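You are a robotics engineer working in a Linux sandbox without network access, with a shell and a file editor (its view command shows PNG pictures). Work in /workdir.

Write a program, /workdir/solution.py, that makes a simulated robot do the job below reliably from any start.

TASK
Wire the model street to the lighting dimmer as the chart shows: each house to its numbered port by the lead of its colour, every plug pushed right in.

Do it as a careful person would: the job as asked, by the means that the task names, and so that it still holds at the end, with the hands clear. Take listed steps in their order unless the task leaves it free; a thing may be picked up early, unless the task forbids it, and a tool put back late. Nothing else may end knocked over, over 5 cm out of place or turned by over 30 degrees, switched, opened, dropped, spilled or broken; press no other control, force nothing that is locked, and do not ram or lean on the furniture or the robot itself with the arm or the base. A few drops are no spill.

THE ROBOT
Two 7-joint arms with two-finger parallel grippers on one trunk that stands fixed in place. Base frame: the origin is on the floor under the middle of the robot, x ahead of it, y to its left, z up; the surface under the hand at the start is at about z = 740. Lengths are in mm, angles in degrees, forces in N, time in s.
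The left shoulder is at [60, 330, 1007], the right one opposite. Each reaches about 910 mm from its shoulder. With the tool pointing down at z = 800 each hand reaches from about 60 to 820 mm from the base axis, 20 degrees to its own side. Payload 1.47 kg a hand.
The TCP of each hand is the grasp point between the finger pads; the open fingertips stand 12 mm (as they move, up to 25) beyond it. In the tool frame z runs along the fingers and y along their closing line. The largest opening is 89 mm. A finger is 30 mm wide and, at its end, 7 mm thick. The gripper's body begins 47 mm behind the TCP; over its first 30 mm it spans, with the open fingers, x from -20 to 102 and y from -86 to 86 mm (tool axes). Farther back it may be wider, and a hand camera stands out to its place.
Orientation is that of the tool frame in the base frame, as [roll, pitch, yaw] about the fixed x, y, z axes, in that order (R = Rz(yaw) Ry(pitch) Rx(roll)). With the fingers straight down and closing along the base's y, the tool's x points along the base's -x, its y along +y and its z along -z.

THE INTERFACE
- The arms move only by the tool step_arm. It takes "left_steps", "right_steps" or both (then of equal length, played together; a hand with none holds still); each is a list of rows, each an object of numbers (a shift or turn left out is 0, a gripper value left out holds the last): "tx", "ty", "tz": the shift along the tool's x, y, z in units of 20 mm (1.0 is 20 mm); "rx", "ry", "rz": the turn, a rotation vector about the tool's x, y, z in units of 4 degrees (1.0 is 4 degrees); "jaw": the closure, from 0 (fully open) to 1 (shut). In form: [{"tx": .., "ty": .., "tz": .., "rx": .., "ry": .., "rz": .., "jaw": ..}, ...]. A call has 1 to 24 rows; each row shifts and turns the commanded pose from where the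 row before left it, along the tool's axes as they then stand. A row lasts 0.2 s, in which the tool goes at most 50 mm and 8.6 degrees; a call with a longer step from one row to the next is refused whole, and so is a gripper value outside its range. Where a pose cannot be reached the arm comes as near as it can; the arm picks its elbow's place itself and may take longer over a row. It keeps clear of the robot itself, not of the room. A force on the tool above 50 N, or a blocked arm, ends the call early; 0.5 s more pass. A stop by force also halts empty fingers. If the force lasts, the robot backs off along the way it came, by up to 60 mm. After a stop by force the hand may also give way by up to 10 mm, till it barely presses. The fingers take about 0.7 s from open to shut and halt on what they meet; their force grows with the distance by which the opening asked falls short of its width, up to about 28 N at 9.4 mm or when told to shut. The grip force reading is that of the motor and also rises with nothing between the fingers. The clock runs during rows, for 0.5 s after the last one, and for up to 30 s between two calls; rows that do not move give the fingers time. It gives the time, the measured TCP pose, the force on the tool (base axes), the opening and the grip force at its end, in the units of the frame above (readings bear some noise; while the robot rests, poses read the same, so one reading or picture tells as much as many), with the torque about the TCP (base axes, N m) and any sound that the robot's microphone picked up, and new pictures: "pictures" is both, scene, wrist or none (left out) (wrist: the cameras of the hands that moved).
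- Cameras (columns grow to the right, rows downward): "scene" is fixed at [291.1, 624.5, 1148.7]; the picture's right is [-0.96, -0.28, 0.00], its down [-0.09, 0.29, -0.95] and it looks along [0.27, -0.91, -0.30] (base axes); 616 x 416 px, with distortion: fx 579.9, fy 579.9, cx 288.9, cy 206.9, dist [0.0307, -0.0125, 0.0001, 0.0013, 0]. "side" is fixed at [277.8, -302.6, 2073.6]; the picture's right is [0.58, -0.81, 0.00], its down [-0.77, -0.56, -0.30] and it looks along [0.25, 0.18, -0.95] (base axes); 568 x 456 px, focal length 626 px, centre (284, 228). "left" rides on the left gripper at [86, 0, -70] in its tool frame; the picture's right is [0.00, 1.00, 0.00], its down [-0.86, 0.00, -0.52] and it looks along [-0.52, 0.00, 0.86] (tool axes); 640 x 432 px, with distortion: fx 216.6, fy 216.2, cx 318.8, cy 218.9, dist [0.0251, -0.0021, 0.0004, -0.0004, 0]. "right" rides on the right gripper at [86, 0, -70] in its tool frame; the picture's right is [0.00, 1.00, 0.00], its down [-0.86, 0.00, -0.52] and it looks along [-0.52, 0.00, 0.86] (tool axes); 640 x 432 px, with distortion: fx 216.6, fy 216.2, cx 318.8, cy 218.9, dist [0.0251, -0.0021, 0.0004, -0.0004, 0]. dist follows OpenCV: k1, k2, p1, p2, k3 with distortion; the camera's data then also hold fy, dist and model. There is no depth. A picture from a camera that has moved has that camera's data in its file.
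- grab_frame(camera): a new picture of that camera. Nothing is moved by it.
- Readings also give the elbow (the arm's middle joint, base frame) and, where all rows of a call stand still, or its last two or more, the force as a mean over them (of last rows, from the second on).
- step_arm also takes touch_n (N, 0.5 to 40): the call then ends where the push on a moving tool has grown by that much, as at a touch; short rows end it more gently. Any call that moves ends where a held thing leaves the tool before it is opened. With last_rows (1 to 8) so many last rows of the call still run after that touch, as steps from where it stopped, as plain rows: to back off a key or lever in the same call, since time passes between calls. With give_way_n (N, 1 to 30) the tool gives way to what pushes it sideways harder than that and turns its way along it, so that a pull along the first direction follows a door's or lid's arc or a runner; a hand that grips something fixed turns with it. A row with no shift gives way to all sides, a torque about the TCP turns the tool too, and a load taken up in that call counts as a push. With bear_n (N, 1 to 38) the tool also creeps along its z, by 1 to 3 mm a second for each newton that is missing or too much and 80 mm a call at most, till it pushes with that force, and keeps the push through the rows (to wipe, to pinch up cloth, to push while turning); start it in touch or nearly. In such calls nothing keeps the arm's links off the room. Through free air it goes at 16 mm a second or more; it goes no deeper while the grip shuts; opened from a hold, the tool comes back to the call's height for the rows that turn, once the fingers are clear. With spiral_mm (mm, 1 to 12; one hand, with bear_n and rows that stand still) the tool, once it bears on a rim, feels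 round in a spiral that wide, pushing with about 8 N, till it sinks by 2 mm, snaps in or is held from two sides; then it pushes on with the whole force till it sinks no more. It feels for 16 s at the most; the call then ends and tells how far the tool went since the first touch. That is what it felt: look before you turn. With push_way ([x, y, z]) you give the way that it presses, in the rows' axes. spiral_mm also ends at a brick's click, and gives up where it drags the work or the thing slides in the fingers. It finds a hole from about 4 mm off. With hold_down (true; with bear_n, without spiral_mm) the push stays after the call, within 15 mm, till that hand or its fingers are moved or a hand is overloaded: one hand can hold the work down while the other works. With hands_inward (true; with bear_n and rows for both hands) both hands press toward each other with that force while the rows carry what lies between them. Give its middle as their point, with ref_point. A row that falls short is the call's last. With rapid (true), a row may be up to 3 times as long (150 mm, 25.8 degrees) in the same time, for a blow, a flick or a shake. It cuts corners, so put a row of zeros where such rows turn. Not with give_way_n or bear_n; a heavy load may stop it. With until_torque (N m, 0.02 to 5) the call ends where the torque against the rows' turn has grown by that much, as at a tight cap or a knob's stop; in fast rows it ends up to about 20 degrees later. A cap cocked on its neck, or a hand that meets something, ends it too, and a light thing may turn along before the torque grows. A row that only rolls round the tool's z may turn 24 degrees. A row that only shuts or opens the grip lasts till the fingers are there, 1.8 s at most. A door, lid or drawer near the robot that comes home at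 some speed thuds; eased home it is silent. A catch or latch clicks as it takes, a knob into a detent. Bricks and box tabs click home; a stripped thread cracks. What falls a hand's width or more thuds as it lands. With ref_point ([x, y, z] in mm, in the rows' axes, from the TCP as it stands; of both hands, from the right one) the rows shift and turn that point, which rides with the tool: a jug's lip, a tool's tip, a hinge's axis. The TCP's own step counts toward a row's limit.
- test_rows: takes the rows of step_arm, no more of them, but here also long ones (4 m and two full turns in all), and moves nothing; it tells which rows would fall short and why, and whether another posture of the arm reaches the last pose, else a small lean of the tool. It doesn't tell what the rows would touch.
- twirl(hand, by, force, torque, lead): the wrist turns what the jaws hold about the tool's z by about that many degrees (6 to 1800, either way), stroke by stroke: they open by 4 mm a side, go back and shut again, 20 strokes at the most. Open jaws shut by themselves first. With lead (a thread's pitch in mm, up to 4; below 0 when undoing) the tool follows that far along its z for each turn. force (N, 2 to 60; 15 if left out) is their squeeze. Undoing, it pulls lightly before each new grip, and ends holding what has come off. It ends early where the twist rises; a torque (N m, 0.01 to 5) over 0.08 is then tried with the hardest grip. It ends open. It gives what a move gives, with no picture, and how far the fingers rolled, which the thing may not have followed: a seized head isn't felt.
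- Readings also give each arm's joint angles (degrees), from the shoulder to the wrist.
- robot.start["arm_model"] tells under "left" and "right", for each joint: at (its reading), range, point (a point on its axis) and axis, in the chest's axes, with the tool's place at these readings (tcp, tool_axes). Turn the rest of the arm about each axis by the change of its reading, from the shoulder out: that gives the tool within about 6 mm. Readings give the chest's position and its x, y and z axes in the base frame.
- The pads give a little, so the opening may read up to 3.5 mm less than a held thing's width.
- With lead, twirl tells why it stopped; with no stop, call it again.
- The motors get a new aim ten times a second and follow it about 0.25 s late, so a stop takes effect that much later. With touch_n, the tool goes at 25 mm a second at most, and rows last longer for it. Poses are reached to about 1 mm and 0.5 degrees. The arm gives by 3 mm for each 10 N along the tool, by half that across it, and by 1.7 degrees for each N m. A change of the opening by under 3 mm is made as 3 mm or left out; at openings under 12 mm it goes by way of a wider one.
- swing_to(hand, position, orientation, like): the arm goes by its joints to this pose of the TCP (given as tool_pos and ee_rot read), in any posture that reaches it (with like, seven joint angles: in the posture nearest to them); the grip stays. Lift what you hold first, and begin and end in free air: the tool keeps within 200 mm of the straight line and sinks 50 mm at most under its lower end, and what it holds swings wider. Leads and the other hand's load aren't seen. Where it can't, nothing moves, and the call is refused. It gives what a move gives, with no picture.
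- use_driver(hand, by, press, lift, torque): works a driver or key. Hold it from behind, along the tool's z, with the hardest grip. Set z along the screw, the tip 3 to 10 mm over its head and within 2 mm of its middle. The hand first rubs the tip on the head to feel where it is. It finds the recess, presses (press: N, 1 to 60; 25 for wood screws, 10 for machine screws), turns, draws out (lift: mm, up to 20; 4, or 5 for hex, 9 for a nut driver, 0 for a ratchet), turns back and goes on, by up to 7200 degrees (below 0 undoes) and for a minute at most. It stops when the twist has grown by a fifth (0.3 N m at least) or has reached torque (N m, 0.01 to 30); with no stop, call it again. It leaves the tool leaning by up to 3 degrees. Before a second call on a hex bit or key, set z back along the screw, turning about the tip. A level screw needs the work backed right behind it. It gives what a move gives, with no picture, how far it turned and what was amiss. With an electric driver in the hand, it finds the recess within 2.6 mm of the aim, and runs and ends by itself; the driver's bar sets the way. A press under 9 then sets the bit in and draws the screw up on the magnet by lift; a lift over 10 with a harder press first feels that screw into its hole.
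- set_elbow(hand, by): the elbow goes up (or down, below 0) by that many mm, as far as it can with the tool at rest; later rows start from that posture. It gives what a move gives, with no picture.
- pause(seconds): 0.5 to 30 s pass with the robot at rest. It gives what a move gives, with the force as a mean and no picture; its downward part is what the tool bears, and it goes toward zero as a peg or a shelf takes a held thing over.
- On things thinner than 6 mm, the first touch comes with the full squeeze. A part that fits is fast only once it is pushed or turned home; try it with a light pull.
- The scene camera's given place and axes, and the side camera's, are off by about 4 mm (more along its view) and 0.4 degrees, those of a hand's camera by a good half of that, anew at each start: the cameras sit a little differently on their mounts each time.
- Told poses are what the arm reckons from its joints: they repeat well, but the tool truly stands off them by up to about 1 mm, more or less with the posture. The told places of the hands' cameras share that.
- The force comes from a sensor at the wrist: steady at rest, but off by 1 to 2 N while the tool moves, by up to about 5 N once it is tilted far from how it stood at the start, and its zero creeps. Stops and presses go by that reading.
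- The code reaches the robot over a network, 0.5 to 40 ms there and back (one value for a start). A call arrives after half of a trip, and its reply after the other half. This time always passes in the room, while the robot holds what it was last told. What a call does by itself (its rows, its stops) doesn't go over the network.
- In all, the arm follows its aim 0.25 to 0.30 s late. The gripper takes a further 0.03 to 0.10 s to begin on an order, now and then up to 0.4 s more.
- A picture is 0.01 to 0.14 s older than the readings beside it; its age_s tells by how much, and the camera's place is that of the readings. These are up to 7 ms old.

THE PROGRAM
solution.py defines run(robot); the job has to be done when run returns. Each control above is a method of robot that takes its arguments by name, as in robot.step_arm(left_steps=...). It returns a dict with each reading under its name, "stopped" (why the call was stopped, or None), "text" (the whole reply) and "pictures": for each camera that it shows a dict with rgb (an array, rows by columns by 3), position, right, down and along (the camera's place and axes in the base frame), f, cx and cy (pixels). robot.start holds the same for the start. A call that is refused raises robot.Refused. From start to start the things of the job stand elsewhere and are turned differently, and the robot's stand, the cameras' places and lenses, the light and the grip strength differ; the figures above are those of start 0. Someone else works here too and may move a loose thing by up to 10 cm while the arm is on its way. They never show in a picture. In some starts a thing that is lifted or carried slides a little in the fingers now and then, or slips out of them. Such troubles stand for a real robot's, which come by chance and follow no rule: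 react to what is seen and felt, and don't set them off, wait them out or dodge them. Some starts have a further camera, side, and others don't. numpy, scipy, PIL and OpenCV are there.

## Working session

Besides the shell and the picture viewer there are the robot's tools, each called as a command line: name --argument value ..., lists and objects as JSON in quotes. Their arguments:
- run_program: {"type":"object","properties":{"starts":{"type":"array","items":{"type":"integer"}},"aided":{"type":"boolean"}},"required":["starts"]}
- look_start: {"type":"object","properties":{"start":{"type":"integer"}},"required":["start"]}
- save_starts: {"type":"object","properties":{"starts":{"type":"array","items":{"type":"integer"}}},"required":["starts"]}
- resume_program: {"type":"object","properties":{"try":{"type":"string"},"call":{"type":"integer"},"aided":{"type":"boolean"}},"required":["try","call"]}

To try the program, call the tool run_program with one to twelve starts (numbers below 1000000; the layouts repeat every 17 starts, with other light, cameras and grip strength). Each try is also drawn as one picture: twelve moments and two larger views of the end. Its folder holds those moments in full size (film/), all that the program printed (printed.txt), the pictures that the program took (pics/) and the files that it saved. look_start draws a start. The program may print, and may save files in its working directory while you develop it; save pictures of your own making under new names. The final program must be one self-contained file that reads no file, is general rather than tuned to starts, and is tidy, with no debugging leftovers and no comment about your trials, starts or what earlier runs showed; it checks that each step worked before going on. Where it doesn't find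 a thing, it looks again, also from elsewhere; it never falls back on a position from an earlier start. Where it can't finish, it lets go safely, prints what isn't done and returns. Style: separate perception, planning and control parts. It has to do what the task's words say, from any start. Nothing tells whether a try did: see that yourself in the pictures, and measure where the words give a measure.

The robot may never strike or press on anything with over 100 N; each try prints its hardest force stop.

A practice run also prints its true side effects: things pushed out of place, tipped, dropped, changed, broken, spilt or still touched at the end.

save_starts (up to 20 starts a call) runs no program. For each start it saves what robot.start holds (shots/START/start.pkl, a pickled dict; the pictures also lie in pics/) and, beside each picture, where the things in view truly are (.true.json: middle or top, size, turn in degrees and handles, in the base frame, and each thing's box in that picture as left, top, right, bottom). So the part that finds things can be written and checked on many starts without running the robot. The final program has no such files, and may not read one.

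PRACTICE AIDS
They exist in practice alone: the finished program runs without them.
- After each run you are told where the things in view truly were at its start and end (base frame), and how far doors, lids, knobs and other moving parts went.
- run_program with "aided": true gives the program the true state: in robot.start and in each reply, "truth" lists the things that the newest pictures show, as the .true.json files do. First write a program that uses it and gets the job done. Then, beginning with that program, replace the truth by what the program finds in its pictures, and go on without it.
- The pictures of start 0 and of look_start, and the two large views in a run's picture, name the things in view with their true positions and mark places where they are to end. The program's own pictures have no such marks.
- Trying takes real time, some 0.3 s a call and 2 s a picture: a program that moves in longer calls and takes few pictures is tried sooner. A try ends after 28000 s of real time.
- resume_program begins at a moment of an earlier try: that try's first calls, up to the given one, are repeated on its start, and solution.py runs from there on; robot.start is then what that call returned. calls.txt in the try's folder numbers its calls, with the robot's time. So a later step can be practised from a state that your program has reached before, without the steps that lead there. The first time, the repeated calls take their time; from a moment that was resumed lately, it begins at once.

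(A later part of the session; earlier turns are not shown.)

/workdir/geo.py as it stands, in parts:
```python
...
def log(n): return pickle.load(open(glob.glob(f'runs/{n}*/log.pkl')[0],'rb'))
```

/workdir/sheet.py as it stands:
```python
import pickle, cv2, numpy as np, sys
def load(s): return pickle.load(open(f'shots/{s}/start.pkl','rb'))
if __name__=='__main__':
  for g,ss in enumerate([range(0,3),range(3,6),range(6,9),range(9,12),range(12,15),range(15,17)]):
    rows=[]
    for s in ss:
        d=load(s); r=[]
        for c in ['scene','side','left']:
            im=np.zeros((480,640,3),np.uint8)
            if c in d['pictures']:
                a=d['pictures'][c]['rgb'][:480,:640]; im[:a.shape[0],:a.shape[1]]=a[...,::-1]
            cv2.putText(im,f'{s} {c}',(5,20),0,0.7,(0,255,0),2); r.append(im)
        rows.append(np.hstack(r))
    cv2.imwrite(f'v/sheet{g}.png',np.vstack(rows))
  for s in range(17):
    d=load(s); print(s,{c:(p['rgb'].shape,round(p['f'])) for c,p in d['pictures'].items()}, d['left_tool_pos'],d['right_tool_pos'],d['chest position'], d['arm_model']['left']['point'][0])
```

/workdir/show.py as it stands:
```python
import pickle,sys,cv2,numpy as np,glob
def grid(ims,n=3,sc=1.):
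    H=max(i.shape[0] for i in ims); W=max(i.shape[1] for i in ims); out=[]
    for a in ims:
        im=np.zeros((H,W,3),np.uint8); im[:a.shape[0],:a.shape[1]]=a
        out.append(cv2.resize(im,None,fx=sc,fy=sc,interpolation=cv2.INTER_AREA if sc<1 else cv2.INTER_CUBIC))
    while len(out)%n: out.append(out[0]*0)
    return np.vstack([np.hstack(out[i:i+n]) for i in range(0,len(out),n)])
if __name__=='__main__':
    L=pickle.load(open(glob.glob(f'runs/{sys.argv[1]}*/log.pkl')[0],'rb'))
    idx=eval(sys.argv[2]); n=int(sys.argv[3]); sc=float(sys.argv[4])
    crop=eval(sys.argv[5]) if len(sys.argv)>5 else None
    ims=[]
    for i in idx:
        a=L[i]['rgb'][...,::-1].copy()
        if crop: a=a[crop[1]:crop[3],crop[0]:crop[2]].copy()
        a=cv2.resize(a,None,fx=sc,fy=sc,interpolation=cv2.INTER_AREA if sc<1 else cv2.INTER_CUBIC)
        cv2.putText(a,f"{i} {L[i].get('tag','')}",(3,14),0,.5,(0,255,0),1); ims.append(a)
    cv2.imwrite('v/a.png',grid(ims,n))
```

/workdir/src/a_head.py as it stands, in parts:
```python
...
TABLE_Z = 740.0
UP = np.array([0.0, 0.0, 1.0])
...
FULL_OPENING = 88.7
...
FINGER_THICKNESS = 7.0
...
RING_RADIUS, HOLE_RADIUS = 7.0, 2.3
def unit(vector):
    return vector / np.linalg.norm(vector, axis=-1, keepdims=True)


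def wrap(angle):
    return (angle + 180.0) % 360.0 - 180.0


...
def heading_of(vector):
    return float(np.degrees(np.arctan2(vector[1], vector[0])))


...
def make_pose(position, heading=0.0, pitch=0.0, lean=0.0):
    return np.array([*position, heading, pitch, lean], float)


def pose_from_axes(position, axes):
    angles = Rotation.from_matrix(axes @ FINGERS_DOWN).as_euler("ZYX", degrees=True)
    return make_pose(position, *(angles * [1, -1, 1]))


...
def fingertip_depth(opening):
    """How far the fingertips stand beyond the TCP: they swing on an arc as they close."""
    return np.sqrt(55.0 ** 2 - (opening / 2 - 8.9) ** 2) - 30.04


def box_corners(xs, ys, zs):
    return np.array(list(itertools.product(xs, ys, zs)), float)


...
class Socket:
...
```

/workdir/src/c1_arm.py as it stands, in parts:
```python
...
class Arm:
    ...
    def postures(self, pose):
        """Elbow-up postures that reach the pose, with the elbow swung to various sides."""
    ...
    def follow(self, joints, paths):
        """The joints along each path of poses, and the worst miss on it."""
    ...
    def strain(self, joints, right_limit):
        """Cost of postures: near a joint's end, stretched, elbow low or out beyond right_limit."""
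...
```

```bash
cd /workdir && cat > src/b1_view.py <<'E'


# ======================================================================================
# Perception
# ======================================================================================

CAMERA_MOUNT = np.array([85.5, 0.0, -70.0])  # tool frame, before calibration


class View:
    """A picture of the hand camera, with the pose and the opening at which it was taken."""

    def __init__(self, picture, tcp, tool, opening, mount, white=(1.0, 1.0, 1.0)):
        self.rgb = picture["rgb"].astype(np.float32) / np.asarray(white, np.float32)
        self.tcp, self.tool, self.opening = tcp, tool, opening
        self.position = tcp + tool @ mount
        self.axes = np.array([picture["right"], picture["down"], picture["along"]], float).T
        self.focal = np.array([picture["f"], picture.get("fy", picture["f"])])
        self.middle = np.array([picture["cx"], picture["cy"]])
        self.distortion = np.array(picture.get("dist", np.zeros(5)), float)
        self.grey = self.rgb.mean(2)
        self.clear = self._clear_of_gripper()

    def from_tool(self, points):
        return np.asarray(points) @ self.tool.T + self.tcp

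    def depth(self, points):
        return (np.asarray(points) - self.position) @ self.axes[:, 2]

    def project(self, points):
        local = (np.asarray(points, float) - self.position) @ self.axes
        x, y = np.moveaxis(np.clip(local[..., :2] / np.maximum(local[..., 2:], 1.0), -2.5, 2.5), -1, 0)
        k1, k2, p1, p2, k3 = self.distortion
        r2 = x * x + y * y
        radial = 1 + r2 * (k1 + r2 * (k2 + r2 * k3))
        u = x * radial + 2 * p1 * x * y + p2 * (r2 + 2 * x * x)
        v = y * radial + p1 * (r2 + 2 * y * y) + 2 * p2 * x * y
        return np.stack([u, v], -1) * self.focal + self.middle

    def sample(self, layer, points, outside=0.0):
        """A layer of this picture, read off where the points appear."""
        pixels = self.project(points).astype(np.float32)
        grid = pixels.reshape(-1, pixels.shape[-2], 2)
        values = cv2.remap(layer, grid, None, cv2.INTER_LINEAR, borderValue=(outside,) * 4)
        return values.reshape(pixels.shape[:-1] + layer.shape[2:])

    def _clear_of_gripper(self):
        """1 where the picture shows the room, 0 where the gripper is in the way."""
        clear = np.ones(self.grey.shape, np.float32)
        half, tip = self.opening / 2, fingertip_depth(self.opening)
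        parts = [box_corners((-20, 31), (-60, 60), (-75, -45))]
        for side in (-1, 1):
            def across(*offsets):
                return side * (half + np.array(offsets))
            parts += [box_corners((-15, 15), across(0, FINGER_THICKNESS), (tip, tip - 45)),
                      box_corners((-15, 15), across(0, 13.5), (tip - 13, tip - 45)),
                      np.vstack([box_corners((-9, 9), across(0, 22), (tip - 33, tip - 50)),
                                 box_corners((-9, 9), across(10, 54), (-38, -55))])]
        for corners in parts:
            outline = cv2.convexHull(np.round(self.project(self.from_tool(corners))).astype(np.int32))
            cv2.fillConvexPoly(clear, outline, 0.0)
        return clear


def fingertip_edges():
    """Points on the open fingertips' outline, with the edge's way and the way out (tool frame)."""
    edges = []
    for s in (-1, 1):
        edges += [((15, s * 51.7, 9.75), (15, s * 51.7, 0.75), (0, s, 0)),
                  ((15, s * 47.35, 11.75), (15, s * 50.5, 11.75), (0, 0, 1)),
                  ((11, s * 44.35, 12.06), (-10, s * 44.35, 12.06), (0, -s, 0)),
                  ((-14.5, s * 44.35, 9.0), (-14.5, s * 44.35, -4.0), (0, -s, 0))]
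    start, end, outward = np.array(edges, float).transpose(1, 0, 2)
    return (np.linspace(start, end, 8).reshape(-1, 3), np.tile(unit(end - start), (8, 1)), np.tile(outward, (8, 1)))


def find_edges(view, points, along, outward, reach):
    """The nearest dark-to-light edge across each model edge: pixels, normals, and which were seen."""
    pixels = view.project(points)
    normals = unit((view.project(points + 0.1 * along) - pixels)[:, ::-1] * [1, -1])
    normals *= np.sign(((view.project(points + 0.1 * outward) - pixels) * normals).sum(1))[:, None]
    steps = np.arange(-reach - 1, reach + 1.01, 0.125)
    probes = pixels[:, None] + steps[:, None] * normals[:, None]
    profile = map_coordinates(gaussian_filter(view.grey, 0.7), [probes[..., 1], probes[..., 0]], order=3)
    rise = profile[:, 16:] - profile[:, :-16]
    best, rows = rise.argmax(1), np.arange(len(rise))
    dark_side, level = profile[rows, np.maximum(best - 4, 0)], np.median(view.grey)
    seen = (rise[rows, best] > 0.14 * level) & (dark_side < 0.5 * level) & (best > 0) & (best < rise.shape[1] - 1)
    return pixels + normals * steps[best + 8, None], normals, seen


def calibrate_mount(views):
    """The camera's true place on the hand, from where the open fingertips appear."""
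    points, along, outward = fingertip_edges()
    offset = np.zeros(3)
    for reach in (8, 5, 2.5, 2):
        found = [find_edges(view, view.from_tool(points - offset), along @ view.tool.T, outward @ view.tool.T, reach)
                 for view in views]

        def misfit(trial):
            gaps = [((view.project(view.from_tool(points - trial)) - pixels) * normals).sum(1)[seen]
                    for view, (pixels, normals, seen) in zip(views, found)]
            return np.concatenate(gaps + [0.1 * trial])

        offset = least_squares(misfit, offset, loss="soft_l1", f_scale=0.3, diff_step=None, x_scale=1.0).x
    return CAMERA_MOUNT + offset
E
cat > src/d1_hand.py <<'E'


# ======================================================================================
# Control
# ======================================================================================

def densify(waypoints, stride, turn=7.5):
    """Poses through the waypoints, at most stride mm and turn degrees apart."""
    poses = [waypoints[0]]
    for a, b in zip(waypoints, waypoints[1:]):
        count = max(1, np.linalg.norm((b - a)[:3]) / stride, np.linalg.norm((b - a)[3:]) / turn)
        poses.extend(np.linspace(a, b, int(np.ceil(count)) + 1)[1:])
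    return np.array(poses)


class Hand:
    """One arm with its gripper and camera."""

    def __init__(self, robot, side):
        self.robot, self.side, self.state = robot, side, robot.start
        self.arm = Arm(robot.start, side)
        self.mount, self.white = CAMERA_MOUNT, np.ones(3)

    def reading(self, name):
        return np.array(self.state[f"{self.side}_{name}"], float)

    @property
    def axes(self):
        return Rotation.from_euler("xyz", self.reading("ee_rot"), degrees=True).as_matrix()

    @property
    def pose(self):
        return pose_from_axes(self.reading("tool_pos"), self.axes)

    @property
    def joints(self):
        return self.reading("joint angles")

    @property
    def opening(self):
        return float(self.reading("opening"))

    def run_rows(self, rows, **options):
        """Play the rows; tells whether they were stopped early."""
        for first in range(0, len(rows), 24):
            self.state = self.robot.step_arm(**{f"{self.side}_steps": rows[first:first + 24]}, **options)
            if self.state["stopped"]:
                return True
        return False

    def move(self, *waypoints, stride=45.0, opening=None, settle=1, **options):
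        """Go straight through the poses; tells whether the move was stopped early."""
        start = self.pose
        start[3] = waypoints[0][3] + wrap(start[3] - waypoints[0][3])
        poses = densify([start, *waypoints], stride)
        axes = orientation(poses[:-1])
        shifts = np.einsum("nij,ni->nj", axes, np.diff(poses[:, :3], axis=0)) / 20
        turns = Rotation.from_matrix(axes.transpose(0, 2, 1) @ orientation(poses[1:])).as_rotvec(degrees=True) / 4
        rows = [dict(zip(("tx", "ty", "tz", "rx", "ry", "rz"), map(float, row))) for row in np.hstack([shifts, turns])]
        if opening is not None:
            rows[0]["jaw"] = 1 - opening / FULL_OPENING
        return self.run_rows(rows + [{}] * settle, **options)

    def set_opening(self, opening):
        self.run_rows([{"jaw": 1 - opening / FULL_OPENING}])

    def swing(self, pose, joints):
        angles = Rotation.from_matrix(orientation(pose)).as_euler("xyz", degrees=True)
        self.state = self.robot.swing_to(hand=self.side, position=pose[:3].tolist(),
                                         orientation=angles.tolist(), like=joints.tolist())

    def picture(self):
        return self.robot.grab_frame(camera=self.side)["pictures"][self.side]

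    def view(self, picture):
        return View(picture, self.reading("tool_pos"), self.axes, self.opening, self.mount, self.white)

    def look(self):
        return self.view(self.picture())
E
cat > src/z_debug.py <<'E'


# ---------------------------------------------------------------- development only
import pickle as _pickle, time as _time, traceback as _tb
_LOG = []
class _Spy:
    def __init__(s, robot):
        s._r = robot; s.start = robot.start; s.Refused = robot.Refused; s.last = robot.start
    def __getattr__(s, name):
        f = getattr(s._r, name)
        def call(**k):
            g = f(**k)
            if name == 'grab_frame':
                c = k['camera']; d = dict(g['pictures'][c]); L = s.last
                d.update(cam=c, tag='', truth=g.get('truth'), t=L['time_s'], tcp=np.array(L['right_tool_pos']),
                         tool=Rotation.from_euler('xyz', L['right_ee_rot'], degrees=True).as_matrix(), opening=L['right_opening'])
                _LOG.append(d); print(f'   # pic {len(_LOG)-1}')
            elif 'time_s' in g:
                s.last = g
                p = pose_from_axes(g['right_tool_pos'], Rotation.from_euler('xyz', g['right_ee_rot'], degrees=True).as_matrix())
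                ex = [l[:70] for l in g['text'].split('\n') if not l.startswith(('time_s', 'left', 'right', 'chest', 'stopped', 'truth')) and l.strip()]
                if 'out of reach' in g['text']: ex.append('OUT OF REACH')
                print('   .', name[:5], g['time_s'], p.round(1).tolist(), 'F', g['right_wrist_force'], 'op', g['right_opening'],
                      'q', np.round(g['right_joint angles']).astype(int).tolist(), {a: b for a, b in k.items() if a.endswith(('_n', '_mm'))} or '', (g['stopped'] or '')[30:75], ex or '')
            return g
        return call
_run = run
def run(robot):
    t = _time.process_time()
    try:
        _run(_Spy(robot))
    except Exception:
        _tb.print_exc(); print(_tb.format_exc())
    finally:
        _pickle.dump(_LOG, open('log.pkl', 'wb'))
        _pickle.dump({k: v for k, v in robot.start.items() if k != 'pictures'}, open('start.pkl', 'wb'))
        print('cpu', round(_time.process_time() - t, 1))
E
cat > e10.py <<'E'

def travel(hand, pose, limit=-490):
    start = hand.pose; start[3] = pose[3] + wrap(start[3] - pose[3])
    path = densify([start, pose], 45)
    track, miss = hand.arm.follow(hand.joints[None], path[None])
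    if miss[0] < 10 and hand.arm.strain(track, limit).max() < 8:
        hand.move(pose)
    else:
        print('swing', miss, hand.arm.strain(track, limit).max())
        q = hand.arm.postures(pose); c = hand.arm.strain(q, limit) + (np.abs(q - hand.joints)[:, :6].max(1) / 90) ** 2
        hand.swing(pose, q[np.argmin(c)]); hand.move(pose)

def run(robot):
    left, hand = Hand(robot, 'left'), Hand(robot, 'right')
    left.move(make_pose([380, 380, 1050], 15), settle=0); hand.state = left.state
    P = []
    for pose in ([520, -170, 950, 0, 10, 0], [440, -170, 900, 0, 25, 0]):
        travel(hand, np.array(pose, float)); hand.look()
    g = robot.grab_frame(camera='side') if 0 else None
    T = robot.start['truth']; T = T['things'] if isinstance(T, dict) else T
    off = {1: (-50, 0), 0: (0, 0)}
    import json
    face, y0 = FACE[round(robot.start['right_tool_pos'][0], 1)]
    for y in (y0 - 24, y0 - 150, y0 - 270):
        travel(hand, make_pose([face - 75, y, 835], 0, 28)); hand.look()
    travel(hand, make_pose([face - 128, y0 - 140, 950])); hand.look()
    travel(hand, make_pose([face + 10, y0 - 140, 1050], 0, 42)); hand.look()
E
python3 - <<'E'
import sys; sys.path.insert(0,'/workdir')
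import os; os.chdir('/workdir')
exec(open('src/a_head.py').read()+open('src/b1_view.py').read())
from sheet import load
from show import grid
ims=[]
for s in range(17):
    d=load(s); R=Rotation.from_euler('xyz',d['right_ee_rot'],degrees=True).as_matrix()
    v=View(d['pictures']['right'],np.array(d['right_tool_pos']),R,88.7,CAMERA_MOUNT)
    m=calibrate_mount([v]); print(s,(m-CAMERA_MOUNT).round(2))
    v=View(d['pictures']['right'],np.array(d['right_tool_pos']),R,88.7,m)
    a=v.rgb[...,::-1].astype(np.uint8).copy(); a[cv2.Canny((v.clear*255).astype(np.uint8),50,100)>0]=(0,255,0); ims.append(a)
from geo import log
for n,i,op in(('009',0,21.7),('009',4,12.4)):
    l=log(n)[i]; v=View(l,*l['right_pose'],op,calibrate_mount([View(load(0)['pictures']['right'],np.array(load(0)['right_tool_pos']),Rotation.from_euler('xyz',load(0)['right_ee_rot'],degrees=True).as_matrix(),88.7,CAMERA_MOUNT)]))
    a=v.rgb[...,::-1].astype(np.uint8).copy(); a[cv2.Canny((v.clear*255).astype(np.uint8),50,100)>0]=(0,255,0); ims.append(a)
cv2.imwrite('v/a.png',grid(ims[-4:],2))
E
```

```text
0 [-1.04 -0.11  1.17]
1 [ 0.46  0.26 -1.55]
2 [-0.64 -0.71  1.45]
3 [ 3.39 -0.25 -4.19]
4 [-2.46  0.42  1.3 ]
5 [ 2.11  0.54 -3.16]
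6 [-2.4   0.57 -0.98]
7 [-1.31 -0.88 -2.98]
8 [-1.71  1.82 -1.36]
9 [ 0.61  3.6  -1.18]
10 [-2.94  1.03  4.8 ]
11 [-0.03  2.72  5.09]
12 [ 2.92 -0.81  1.66]
13 [-2.95  1.83  5.7 ]
14 [ 1.87 -0.63 -5.44]
15 [-1.47 -0.19  1.87]
16 [-0.57 -2.15 -1.3 ]
```

View /workdir/v/a.png

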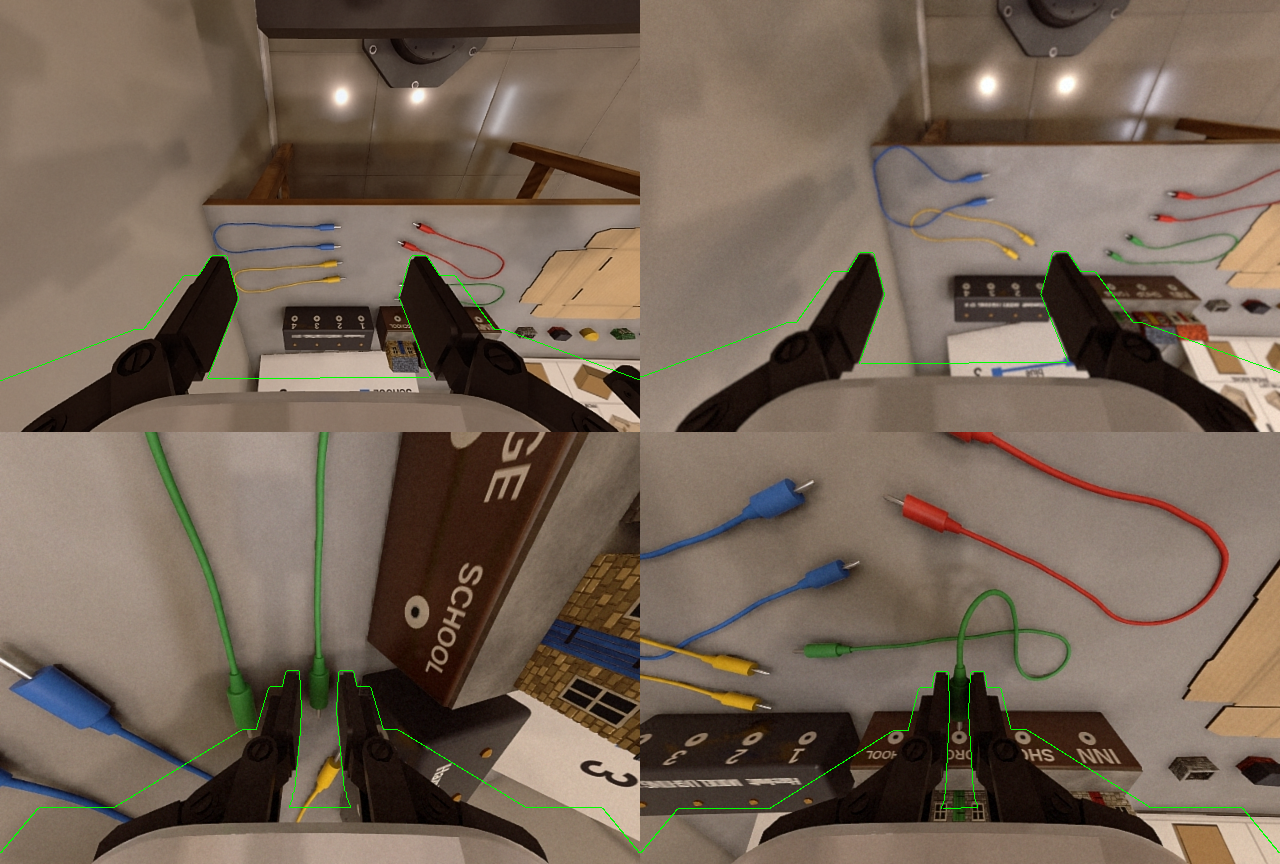

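```bash
cd /workdir && cat > src/b2_sockets.py <<'E'


# ---- Sockets --------------------------------------------------------------------------

def ring_template(scale, blur):
    """A light ring with its dark hole on a dark face, at scale mm a pixel."""
    fine = np.arange(-4 * round(10 / scale), 4 * round(10 / scale) + 1) * scale / 4
    radius = np.hypot(*np.meshgrid(fine, fine))
    ring = ((radius > HOLE_RADIUS) & (radius < RING_RADIUS)).astype(np.float32)
    return np.ascontiguousarray(gaussian_filter(ring, 4 * blur / scale)[::4, ::4])


def ring_match(view, plane, template):
    """How much each point of a grid looks like a ring's middle; -1 where that can't be seen."""
    margin = len(template) // 2
    match = cv2.matchTemplate(view.sample(view.grey, plane), template, cv2.TM_CCOEFF_NORMED)
    size = 2 * round(0.7 * margin) + 1
    seen = cv2.erode(view.sample(view.clear, plane), np.ones((size, size), np.uint8))
    return np.pad(np.where(seen[margin:-margin, margin:-margin] > 0.5, match, -1), margin, constant_values=-1)


def face_grid(socket, across, up):
    """Points on the socket's face, laid out like a picture of it."""
    return socket.centre - across[None, :, None] * socket.left + up[:, None, None] * UP


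def find_rings(views):
    """Sweep an upright plane over the table: rings are where two views both show one."""
    xs, ys, zs = np.arange(420.0, 800, 3), np.arange(-560.0, 260), TABLE_Z + np.arange(5.0, 76)
    template, plane = ring_template(1.0, 1.2), np.dstack(np.broadcast_arrays(0.0, ys[None], zs[:, None]))
    volume = np.array([np.sort([ring_match(view, plane + [x, 0, 0], template) for view in views], 0)[-2] for x in xs])
    i, k, j = np.nonzero((volume > 0.55) & (volume == maximum_filter(volume, (9, 9, 9))))
    order = np.argsort(-volume[i, k, j])[:60]
    return np.column_stack([xs[i], ys[j], zs[k]])[order], volume[i, k, j][order]


def find_socket_rows(views, count=4):
    """The two best level rows of evenly spaced rings, each from left to right; or None."""
    rings, scores = find_rings(views)
    rows = []
    for first, last in itertools.permutations(rings, 2):
        span = first - last
        if not (90 < span[1] < 300 and abs(span[0]) < 0.4 * span[1] and abs(span[2]) < 6):
            continue
        gaps = np.linalg.norm((np.linspace(first, last, count)[:, None] - rings) / [2.5, 1, 1.5], axis=2)
        if gaps.min(1).max() < 4:
            rows.append((scores[gaps.argmin(1)].sum() - 0.03 * gaps.min(1).sum(), first, last))
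    chosen = []
    for _, first, last in sorted(rows, key=lambda row: -row[0]):
        if all(first[1] < b[1] - 30 or last[1] > a[1] + 30 for a, b in chosen):
            chosen.append((first, last))
    if len(chosen) < 2:
        return None
    return [socket_row(first, last, count) for first, last in sorted(chosen[:2], key=lambda ends: -ends[0][1])]


def socket_row(first, last, count):
    return [Socket(centre, heading_of(first - last) - 90) for centre in np.linspace(first, last, count)]


def sight_ring(view, socket, reach):
    """The point of the face at which this view shows the socket's ring, and how well it does."""
    scale = 0.25
    steps = np.arange(-reach - 10, reach + 10.01, scale)
    plane = face_grid(socket, steps, steps)
    match = ring_match(view, plane, ring_template(scale, 0.9 * view.depth(socket.centre) / view.focal[0]))
    best = np.unravel_index(match.argmax(), match.shape)
    return plane[best], match[best]


def refine_row(row, views):
    """Fit a level, evenly spaced row to the rings in all views."""
    for reach in (6, 3):
        sightings = [(view, index, *sight_ring(view, socket, reach))
                     for view in views for index, socket in enumerate(row)]
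        sightings = [(view, index, view.project(point)) for view, index, point, match in sightings if match > 0.75]

        def ends(values):
            return np.array([*values[:2], values[4]]), values[2:]

        def misfit(values):
            centres = np.linspace(*ends(values), len(row))
            gaps = [view.project(centres[index]) - pixel for view, index, pixel in sightings]
            return np.concatenate(gaps + [0.02 * (values - guess)])

        guess = np.array([*row[0].centre[:2], *row[-1].centre])
        row = socket_row(*ends(least_squares(misfit, guess, loss="soft_l1", f_scale=0.5).x), len(row))
    return row
E
cat > e10.py <<'E'

def travel(hand, pose, limit=-490):
    start = hand.pose; start[3] = pose[3] + wrap(start[3] - pose[3])
    path = densify([start, pose], 45)
    track, miss = hand.arm.follow(hand.joints[None], path[None])
    if miss[0] < 10 and hand.arm.strain(track, limit).max() < 8:
        hand.move(pose)
    else:
        print('swing', miss, hand.arm.strain(track, limit).max())
        q = hand.arm.postures(pose); c = hand.arm.strain(q, limit) + (np.abs(q - hand.joints)[:, :6].max(1) / 90) ** 2
        hand.swing(pose, q[np.argmin(c)]); hand.move(pose)

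def run(robot):
    left, hand = Hand(robot, 'left'), Hand(robot, 'right')
    left.move(make_pose([380, 380, 1050], 15), settle=0); hand.state = left.state
    travel(hand, make_pose([520, -170, 950], 0, 10)); pic = hand.picture()
    hand.mount = calibrate_mount([hand.view(pic)]); V = [hand.view(pic)]
    travel(hand, make_pose([440, -170, 900], 0, 25)); V.append(hand.look())
    rows = find_socket_rows(V)
    face = rows[0][0].centre[0]; a, b = rows[0][1].centre[1] - 30, rows[1][1].centre[1] - 25
    for y in (b, (a + b) / 2, a):
        travel(hand, make_pose([face - 75, y, 835], 0, 28)); V.append(hand.look())
    for r in rows: print('ROW', [s.centre.round(1).tolist() for s in refine_row(r, V)])
    travel(hand, make_pose([face - 128, (a + b) / 2, 950])); hand.look()
    travel(hand, make_pose([face + 10, (a + b) / 2, 1050], 0, 42)); hand.look()
E
cat src/a_head.py src/b1_view.py src/b2_sockets.py src/c1_arm.py src/d1_hand.py e10.py src/z_debug.py > solution.py
cat > t.py <<'E'
import time
exec(open('src/a_head.py').read()+open('src/b1_view.py').read()+open('src/b2_sockets.py').read())
from geo import log
L=log('002')
V=[View(L[i],*L[i]['right_pose'],88.7,CAMERA_MOUNT+[-1,-.1,1.2]) for i in (1,8,2,7)]
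t=time.time(); r,s=find_rings(V[:2]); print(np.c_[r,s].round(2)[:16],time.time()-t)
rows=find_socket_rows(V[:2])
for r in rows: print([(s.centre.round(1),round(s.heading,1)) for s in refine_row(r,V)])
print(time.time()-t)
E
python3 t.py
```

```text
[[ 6.66e+02 -5.60e+01  7.74e+02  9.60e-01]
 [ 6.66e+02  6.30e+01  7.75e+02  9.50e-01]
 [ 6.66e+02 -1.15e+02  7.74e+02  9.50e-01]
 [ 6.63e+02 -1.96e+02  7.76e+02  9.40e-01]
 [ 6.63e+02 -2.45e+02  7.76e+02  9.30e-01]
 [ 6.66e+02  4.00e+00  7.74e+02  9.30e-01]
 [ 6.66e+02 -2.96e+02  7.73e+02  9.20e-01]
 [ 6.63e+02 -3.44e+02  7.75e+02  9.20e-01]
 [ 6.93e+02 -3.65e+02  7.55e+02  7.00e-01]
 [ 6.66e+02  1.80e+01  7.92e+02  6.90e-01]
 [ 6.93e+02 -3.09e+02  7.56e+02  6.70e-01]
 [ 6.66e+02 -3.45e+02  7.90e+02  6.70e-01]
 [ 6.66e+02  7.40e+01  7.93e+02  6.40e-01]
 [ 6.96e+02  1.01e+02  7.55e+02  6.30e-01]
 [ 6.66e+02 -2.94e+02  7.90e+02  6.20e-01]
 [ 6.90e+02  1.70e+01  8.00e+02  6.00e-01]] 2.637582540512085
[(array([667.7,  64.6, 773.2]), -0.2), (array([667.5,   4.9, 773.2]), -0.2), (array([667.2, -54.8, 773.2]), -0.2), (array([ 667. , -114.6,  773.2]), -0.2)]
[(array([ 667. , -196.1,  772.5]), -0.1), (array([ 666.8, -245.7,  772.5]), -0.1), (array([ 666.7, -295.4,  772.5]), -0.1), (array([ 666.6, -345. ,  772.5]), -0.1)]
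5.752142667770386
```

run_program --starts '[1,3,4,5,7,10,11,13,15,16]' --aided true

```text
start 1: the program ran to its end; ended at 25 s after 16 calls; force stops 0; side effects: none; picture: runs/010_start1/film.png
truly, at the start (base frame, mm): red lead middle [409.0, 61.0, 742.0]; red jack plug middle [443.0, -64.0, 746.0], turned -175.0 degrees; red jack plug middle [398.0, -68.0, 746.0], turned -175.0 degrees; yellow lead middle [594.0, -299.0, 743.0]; yellow jack plug middle [564.0, -192.0, 746.0], turned 35.0 degrees; yellow jack plug middle [600.0, -167.0, 746.0], turned 34.0 degrees; green lead middle [569.0, 43.0, 742.0]; green jack plug middle [553.0, -89.0, 746.0], turned 151.0 degrees; green jack plug middle [514.0, -67.0, 746.0], turned 151.0 degrees; blue lead middle [476.0, -364.0, 742.0]; blue jack plug middle [424.0, -246.0, 746.0], turned 13.0 degrees; blue jack plug middle [468.0, -235.0, 746.0], turned 13.0 degrees; flat card box inner wall middle [523.0, 194.0, 741.0], turned to 0.0 degrees (shut 90.0, open 0.0); flat card box wall top middle [523.0, 221.0, 741.0], turned to -0.0 degrees (shut 90.0, open 0.0); flat card box left front ear middle [417.0, 248.0, 741.0], turned to -0.0 degrees (shut 90.0, open 0.0); flat card box front wall middle [523.0, 249.0, 741.0], turned to -0.0 degrees (shut 90.0, open 0.0)
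truly, at the end (base frame, mm): red lead middle [409.0, 61.0, 742.0]; red jack plug middle [443.0, -64.0, 746.0], turned -175.0 degrees; red jack plug middle [398.0, -68.0, 746.0], turned -175.0 degrees; yellow lead middle [594.0, -299.0, 743.0]; yellow jack plug middle [564.0, -192.0, 746.0], turned 35.0 degrees; yellow jack plug middle [600.0, -167.0, 746.0], turned 34.0 degrees; green lead middle [569.0, 43.0, 742.0]; green jack plug middle [553.0, -89.0, 746.0], turned 151.0 degrees; green jack plug middle [514.0, -67.0, 746.0], turned 151.0 degrees; blue lead middle [476.0, -364.0, 742.0]; blue jack plug middle [424.0, -246.0, 746.0], turned 13.0 degrees; blue jack plug middle [468.0, -235.0, 746.0], turned 13.0 degrees; flat card box left side middle [417.0, 350.0, 741.0], turned to -0.0 degrees (shut 90.0, open 0.0); wiring chart middle [860.0, -168.0, 873.0], turned -96.0 degrees; flat card box left back ear middle [417.0, 451.0, 741.0], turned to 0.0 degrees (shut 90.0, open 0.0); flat card box left front ear middle [417.0, 248.0, 741.0], turned to -0.0 degrees (shut 90.0, open 0.0)
truly, parts that move: flat card box inner wall turns from 90 (shut) to 0 (open) degrees: 0 at the start, 0 to 0 on the way, 0 at the end; flat card box wall top turns from 90 (shut) to 0 (open) degrees: -0 at the start, -0 to -0 on the way, -0 at the end; flat card box left front ear turns from 90 (shut) to 0 (open) degrees: -0 at the start, -0 to -0 on the way, -0 at the end; flat card box front wall turns from 90 (shut) to 0 (open) degrees: -0 at the start, -0 to -0 on the way, -0 at the end; flat card box left side turns from 90 (shut) to 0 (open) degrees: -0 at the start, -0 to -0 on the way, -0 at the end; flat card box left back ear turns from 90 (shut) to 0 (open) degrees: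 0 at the start, 0 to 0 on the way, 0 at the end; flat card box right front ear turns from 90 (shut) to 0 (open) degrees: -0 at the start, -0 to -0 on the way, -0 at the end
   . step_ 3.0 [419.8, -390.0, 1025.0, 0.1, -0.0, 0.0] F [0.1, 0.1, 0.2] op 88.7 q [-58, -30, 40, 128, 19, 76, 153]   
swing [0.07537883] 108.01886384447567
   . swing 9.9 [520.1, -170.0, 950.2, 0.0, 9.9, 0.0] F [-0.1, 0.1, -0.1] op 88.7 q [-33, -3, 52, 125, -1, 48, -159]   
   . step_ 10.8 [520.1, -169.9, 950.0, 0.0, 9.8, 0.0] F [0.0, 0.2, -0.2] op 88.7 q [-33, -3, 52, 125, -1, 48, -159]   
   # pic 0
   . step_ 12.3 [440.1, -169.9, 899.2, 0.1, 25.3, 0.0] F [-0.2, 0.1, -0.5] op 88.7 q [-16, -24, 46, 156, 13, 19, -161]   
   # pic 1
   . step_ 16.7 [540.0, -267.2, 838.0, -0.1, 28.0, 0.0] F [-0.6, 0.0, -0.6] op 88.7 q [-50, 11, 50, 142, -66, 8, -118]   the arm was blocked (forearm on something ou ['the right forearm leant on something, up to 49 N', 'stops so far: 1']
   # pic 2
   . step_ 18.1 [542.4, -148.2, 834.7, -0.3, 27.9, 0.1] F [-0.2, -0.5, -0.6] op 88.7 q [-31, 18, 50, 133, -72, 22, -99]   ['the right forearm leant on something, up to 18 N', 'stops so far: 1']
   # pic 3
   . step_ 19.5 [542.8, -24.3, 835.3, 0.2, 27.9, 0.1] F [-0.6, 0.0, -0.3] op 88.7 q [-13, 30, 51, 119, -73, 38, -91]   ['stops so far: 1']
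   # pic 4
ROW [[619.2, 66.1, 772.9], [619.1, 6.1, 772.9], [618.9, -53.9, 772.9], [618.8, -114.0, 772.9]]
ROW [[618.7, -195.8, 772.4], [618.5, -245.7, 772.4], [618.3, -295.5, 772.4], [618.1, -345.4, 772.4]]
   . step_ 22.8 [497.3, -126.8, 933.3, 0.8, 5.2, -0.1] F [0.0, -0.1, -0.2] op 88.7 q [-57, 17, 88, 122, -24, 55, -138]   the arm was blocked (forearm on something ou ['the right forearm leant on something, up to 37 N', 'hardest press of base, trunk or arm so far: 34 N', 'stops so far: 2']
   # pic 5
   . step_ 24.6 [628.0, -147.6, 1050.1, -0.3, 42.0, 0.2] F [-0.7, -0.2, -0.8] op 88.7 q [-77, 4, 97, 120, -41, 26, -129]   ['hardest press of base, trunk or arm so far: 34 N', 'stops so far: 2']
   # pic 6
cpu 3.7

start 3: the program ran to its end; ended at 36 s after 18 calls; force stops 0; side effects: none; picture: runs/010_start3/film.png
truly, at the start (base frame, mm): red lead middle [518.0, 20.0, 743.0]; red jack plug middle [494.0, -110.0, 746.0], turned 168.0 degrees; red jack plug middle [457.0, -89.0, 746.0], turned 160.0 degrees; yellow lead middle [600.0, -419.0, 742.0]; yellow jack plug middle [602.0, -307.0, 746.0], turned 13.0 degrees; yellow jack plug middle [646.0, -297.0, 746.0], turned 13.0 degrees; green lead middle [559.0, -19.0, 742.0]; green jack plug middle [593.0, -142.0, 746.0], turned -179.0 degrees; green jack plug middle [548.0, -149.0, 746.0], turned -178.0 degrees; blue lead middle [482.0, -382.0, 742.0]; blue jack plug middle [433.0, -262.0, 746.0], turned 12.0 degrees; blue jack plug middle [478.0, -253.0, 746.0], turned 12.0 degrees; flat card box left front ear middle [467.0, 248.0, 741.0], turned to -0.0 degrees (shut 90.0, open 0.0); flat card box inner wall middle [573.0, 194.0, 741.0], turned to 0.0 degrees (shut 90.0, open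 0.0); flat card box wall top middle [573.0, 221.0, 741.0], turned to -0.0 degrees (shut 90.0, open 0.0); flat card box front wall middle [573.0, 249.0, 741.0], turned to -0.0 degrees (shut 90.0, open 0.0)
truly, at the end (base frame, mm): red lead middle [518.0, 20.0, 743.0]; red jack plug middle [494.0, -110.0, 746.0], turned 168.0 degrees; red jack plug middle [457.0, -89.0, 746.0], turned 160.0 degrees; yellow lead middle [600.0, -419.0, 742.0]; yellow jack plug middle [602.0, -307.0, 746.0], turned 13.0 degrees; yellow jack plug middle [646.0, -297.0, 746.0], turned 13.0 degrees; green lead middle [559.0, -19.0, 742.0]; green jack plug middle [593.0, -142.0, 746.0], turned -179.0 degrees; green jack plug middle [548.0, -149.0, 746.0], turned -178.0 degrees; blue lead middle [482.0, -382.0, 742.0]; blue jack plug middle [433.0, -262.0, 746.0], turned 12.0 degrees; blue jack plug middle [478.0, -253.0, 746.0], turned 12.0 degrees; flat card box left side middle [467.0, 350.0, 741.0], turned to -0.0 degrees (shut 90.0, open 0.0); flat card box left back ear middle [467.0, 451.0, 741.0], turned to 0.0 degrees (shut 90.0, open 0.0); wiring chart middle [919.0, -254.0, 873.0], turned -101.0 degrees; flat card box left front ear middle [467.0, 248.0, 741.0], turned to -0.0 degrees (shut 90.0, open 0.0)
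truly, parts that move: flat card box left front ear turns from 90 (shut) to 0 (open) degrees: -0 at the start, -0 to -0 on the way, -0 at the end; flat card box inner wall turns from 90 (shut) to 0 (open) degrees: 0 at the start, 0 to 0 on the way, 0 at the end; flat card box wall top turns from 90 (shut) to 0 (open) degrees: -0 at the start, -0 to -0 on the way, -0 at the end; flat card box front wall turns from 90 (shut) to 0 (open) degrees: -0 at the start, -0 to -0 on the way, -0 at the end; flat card box left side turns from 90 (shut) to 0 (open) degrees: -0 at the start, -0 to -0 on the way, -0 at the end; flat card box left back ear turns from 90 (shut) to 0 (open) degrees: 0 at the start, 0 to 0 on the way, 0 at the end; flat card box right front ear turns from 90 (shut) to 0 (open) degrees: -0 at the start, -0 to -0 on the way, -0 at the end
   . step_ 2.2 [469.7, -410.6, 1030.3, 0.1, -0.0, 0.0] F [0.0, 0.0, -0.2] op 88.8 q [-59, -17, 43, 119, 12, 74, 159]   
swing [0.57481085] 115.94531823305266
   . swing 9.2 [520.1, -170.2, 950.0, -0.0, 10.1, 0.1] F [-0.1, -0.3, -0.2] op 88.8 q [-35, -4, 54, 125, 0, 48, -160]   
   . step_ 10.1 [520.2, -170.2, 950.1, -0.1, 10.1, 0.2] F [-0.1, -0.4, -0.3] op 88.8 q [-35, -4, 54, 125, 0, 48, -160]   
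   # pic 0
   . step_ 11.6 [439.5, -170.7, 900.1, 0.1, 25.0, -0.1] F [-0.2, -0.2, 0.0] op 88.8 q [-17, -24, 47, 156, 15, 20, -162]   
   # pic 1
swing [12.09413427] 2.506654129341348
   . swing 20.7 [594.1, -271.4, 834.8, 0.1, 27.9, 0.0] F [-0.2, -0.1, -0.9] op 88.8 q [73, 33, -62, 130, 74, 19, 133]   
   . step_ 21.7 [593.5, -271.7, 835.7, 0.1, 27.9, 0.0] F [-0.3, -0.2, -0.2] op 88.8 q [74, 33, -63, 130, 74, 19, 133]   
   # pic 2
   . step_ 23.2 [594.5, -148.0, 834.3, -0.4, 28.3, -0.0] F [-0.4, -0.2, -0.1] op 88.8 q [86, 41, -63, 124, 66, 21, 157]   
   # pic 3
swing [0.01543055] 105.19932156713931
   . swing 30.1 [593.7, -23.2, 835.4, 0.0, 28.1, 0.0] F [0.0, -0.3, 0.1] op 88.8 q [74, 34, -42, 116, 15, 16, -153]   
   . step_ 31.0 [593.9, -24.7, 834.5, -0.1, 28.1, 0.0] F [-0.2, -0.5, -0.1] op 88.8 q [73, 34, -42, 116, 15, 16, -153]   
   # pic 4
ROW [[669.0, 66.3, 773.0], [668.8, 6.2, 773.0], [668.5, -53.8, 773.0], [668.3, -113.9, 773.0]]
ROW [[668.4, -195.7, 772.3], [668.3, -245.7, 772.3], [668.2, -295.6, 772.3], [668.1, -345.5, 772.3]]
   . step_ 33.5 [542.2, -148.6, 950.1, 0.2, -0.0, 0.2] F [0.3, -0.3, -0.3] op 88.8 q [64, 13, -47, 108, 11, 63, -168]   
   # pic 5
   . step_ 35.5 [679.1, -147.1, 1050.4, 0.1, 41.9, -0.3] F [-0.7, -0.4, -0.2] op 88.8 q [70, 13, -54, 111, -7, 21, -154]   
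   # pic 6
cpu 3.9

start 4: the program ran to its end; ended at 12 s after 6 calls; force stops 0; side effects: none; picture: runs/010_start4/film.png
truly, at the start (base frame, mm): red lead middle [462.0, 62.0, 742.0]; red jack plug middle [500.0, -61.0, 746.0], turned -173.0 degrees; red jack plug middle [455.0, -66.0, 746.0], turned -173.0 degrees; yellow lead middle [623.0, -421.0, 742.0]; yellow jack plug middle [544.0, -318.0, 746.0], turned 27.0 degrees; yellow jack plug middle [584.0, -297.0, 746.0], turned 27.0 degrees; green lead middle [535.0, -48.0, 742.0]; green jack plug middle [510.0, -158.0, 746.0], turned -178.0 degrees; green jack plug middle [465.0, -159.0, 746.0], turned -178.0 degrees; blue lead middle [477.0, -463.0, 742.0]; blue jack plug middle [440.0, -341.0, 746.0], turned 8.0 degrees; blue jack plug middle [485.0, -334.0, 746.0], turned 8.0 degrees; flat card box inner wall middle [573.0, 144.0, 741.0], turned to 0.0 degrees (shut 90.0, open 0.0); flat card box left front ear middle [467.0, 198.0, 741.0], turned to -0.0 degrees (shut 90.0, open 0.0); flat card box wall top middle [573.0, 171.0, 741.0], turned to -0.0 degrees (shut 90.0, open 0.0); flat card box front wall middle [573.0, 199.0, 741.0], turned to -0.0 degrees (shut 90.0, open 0.0)
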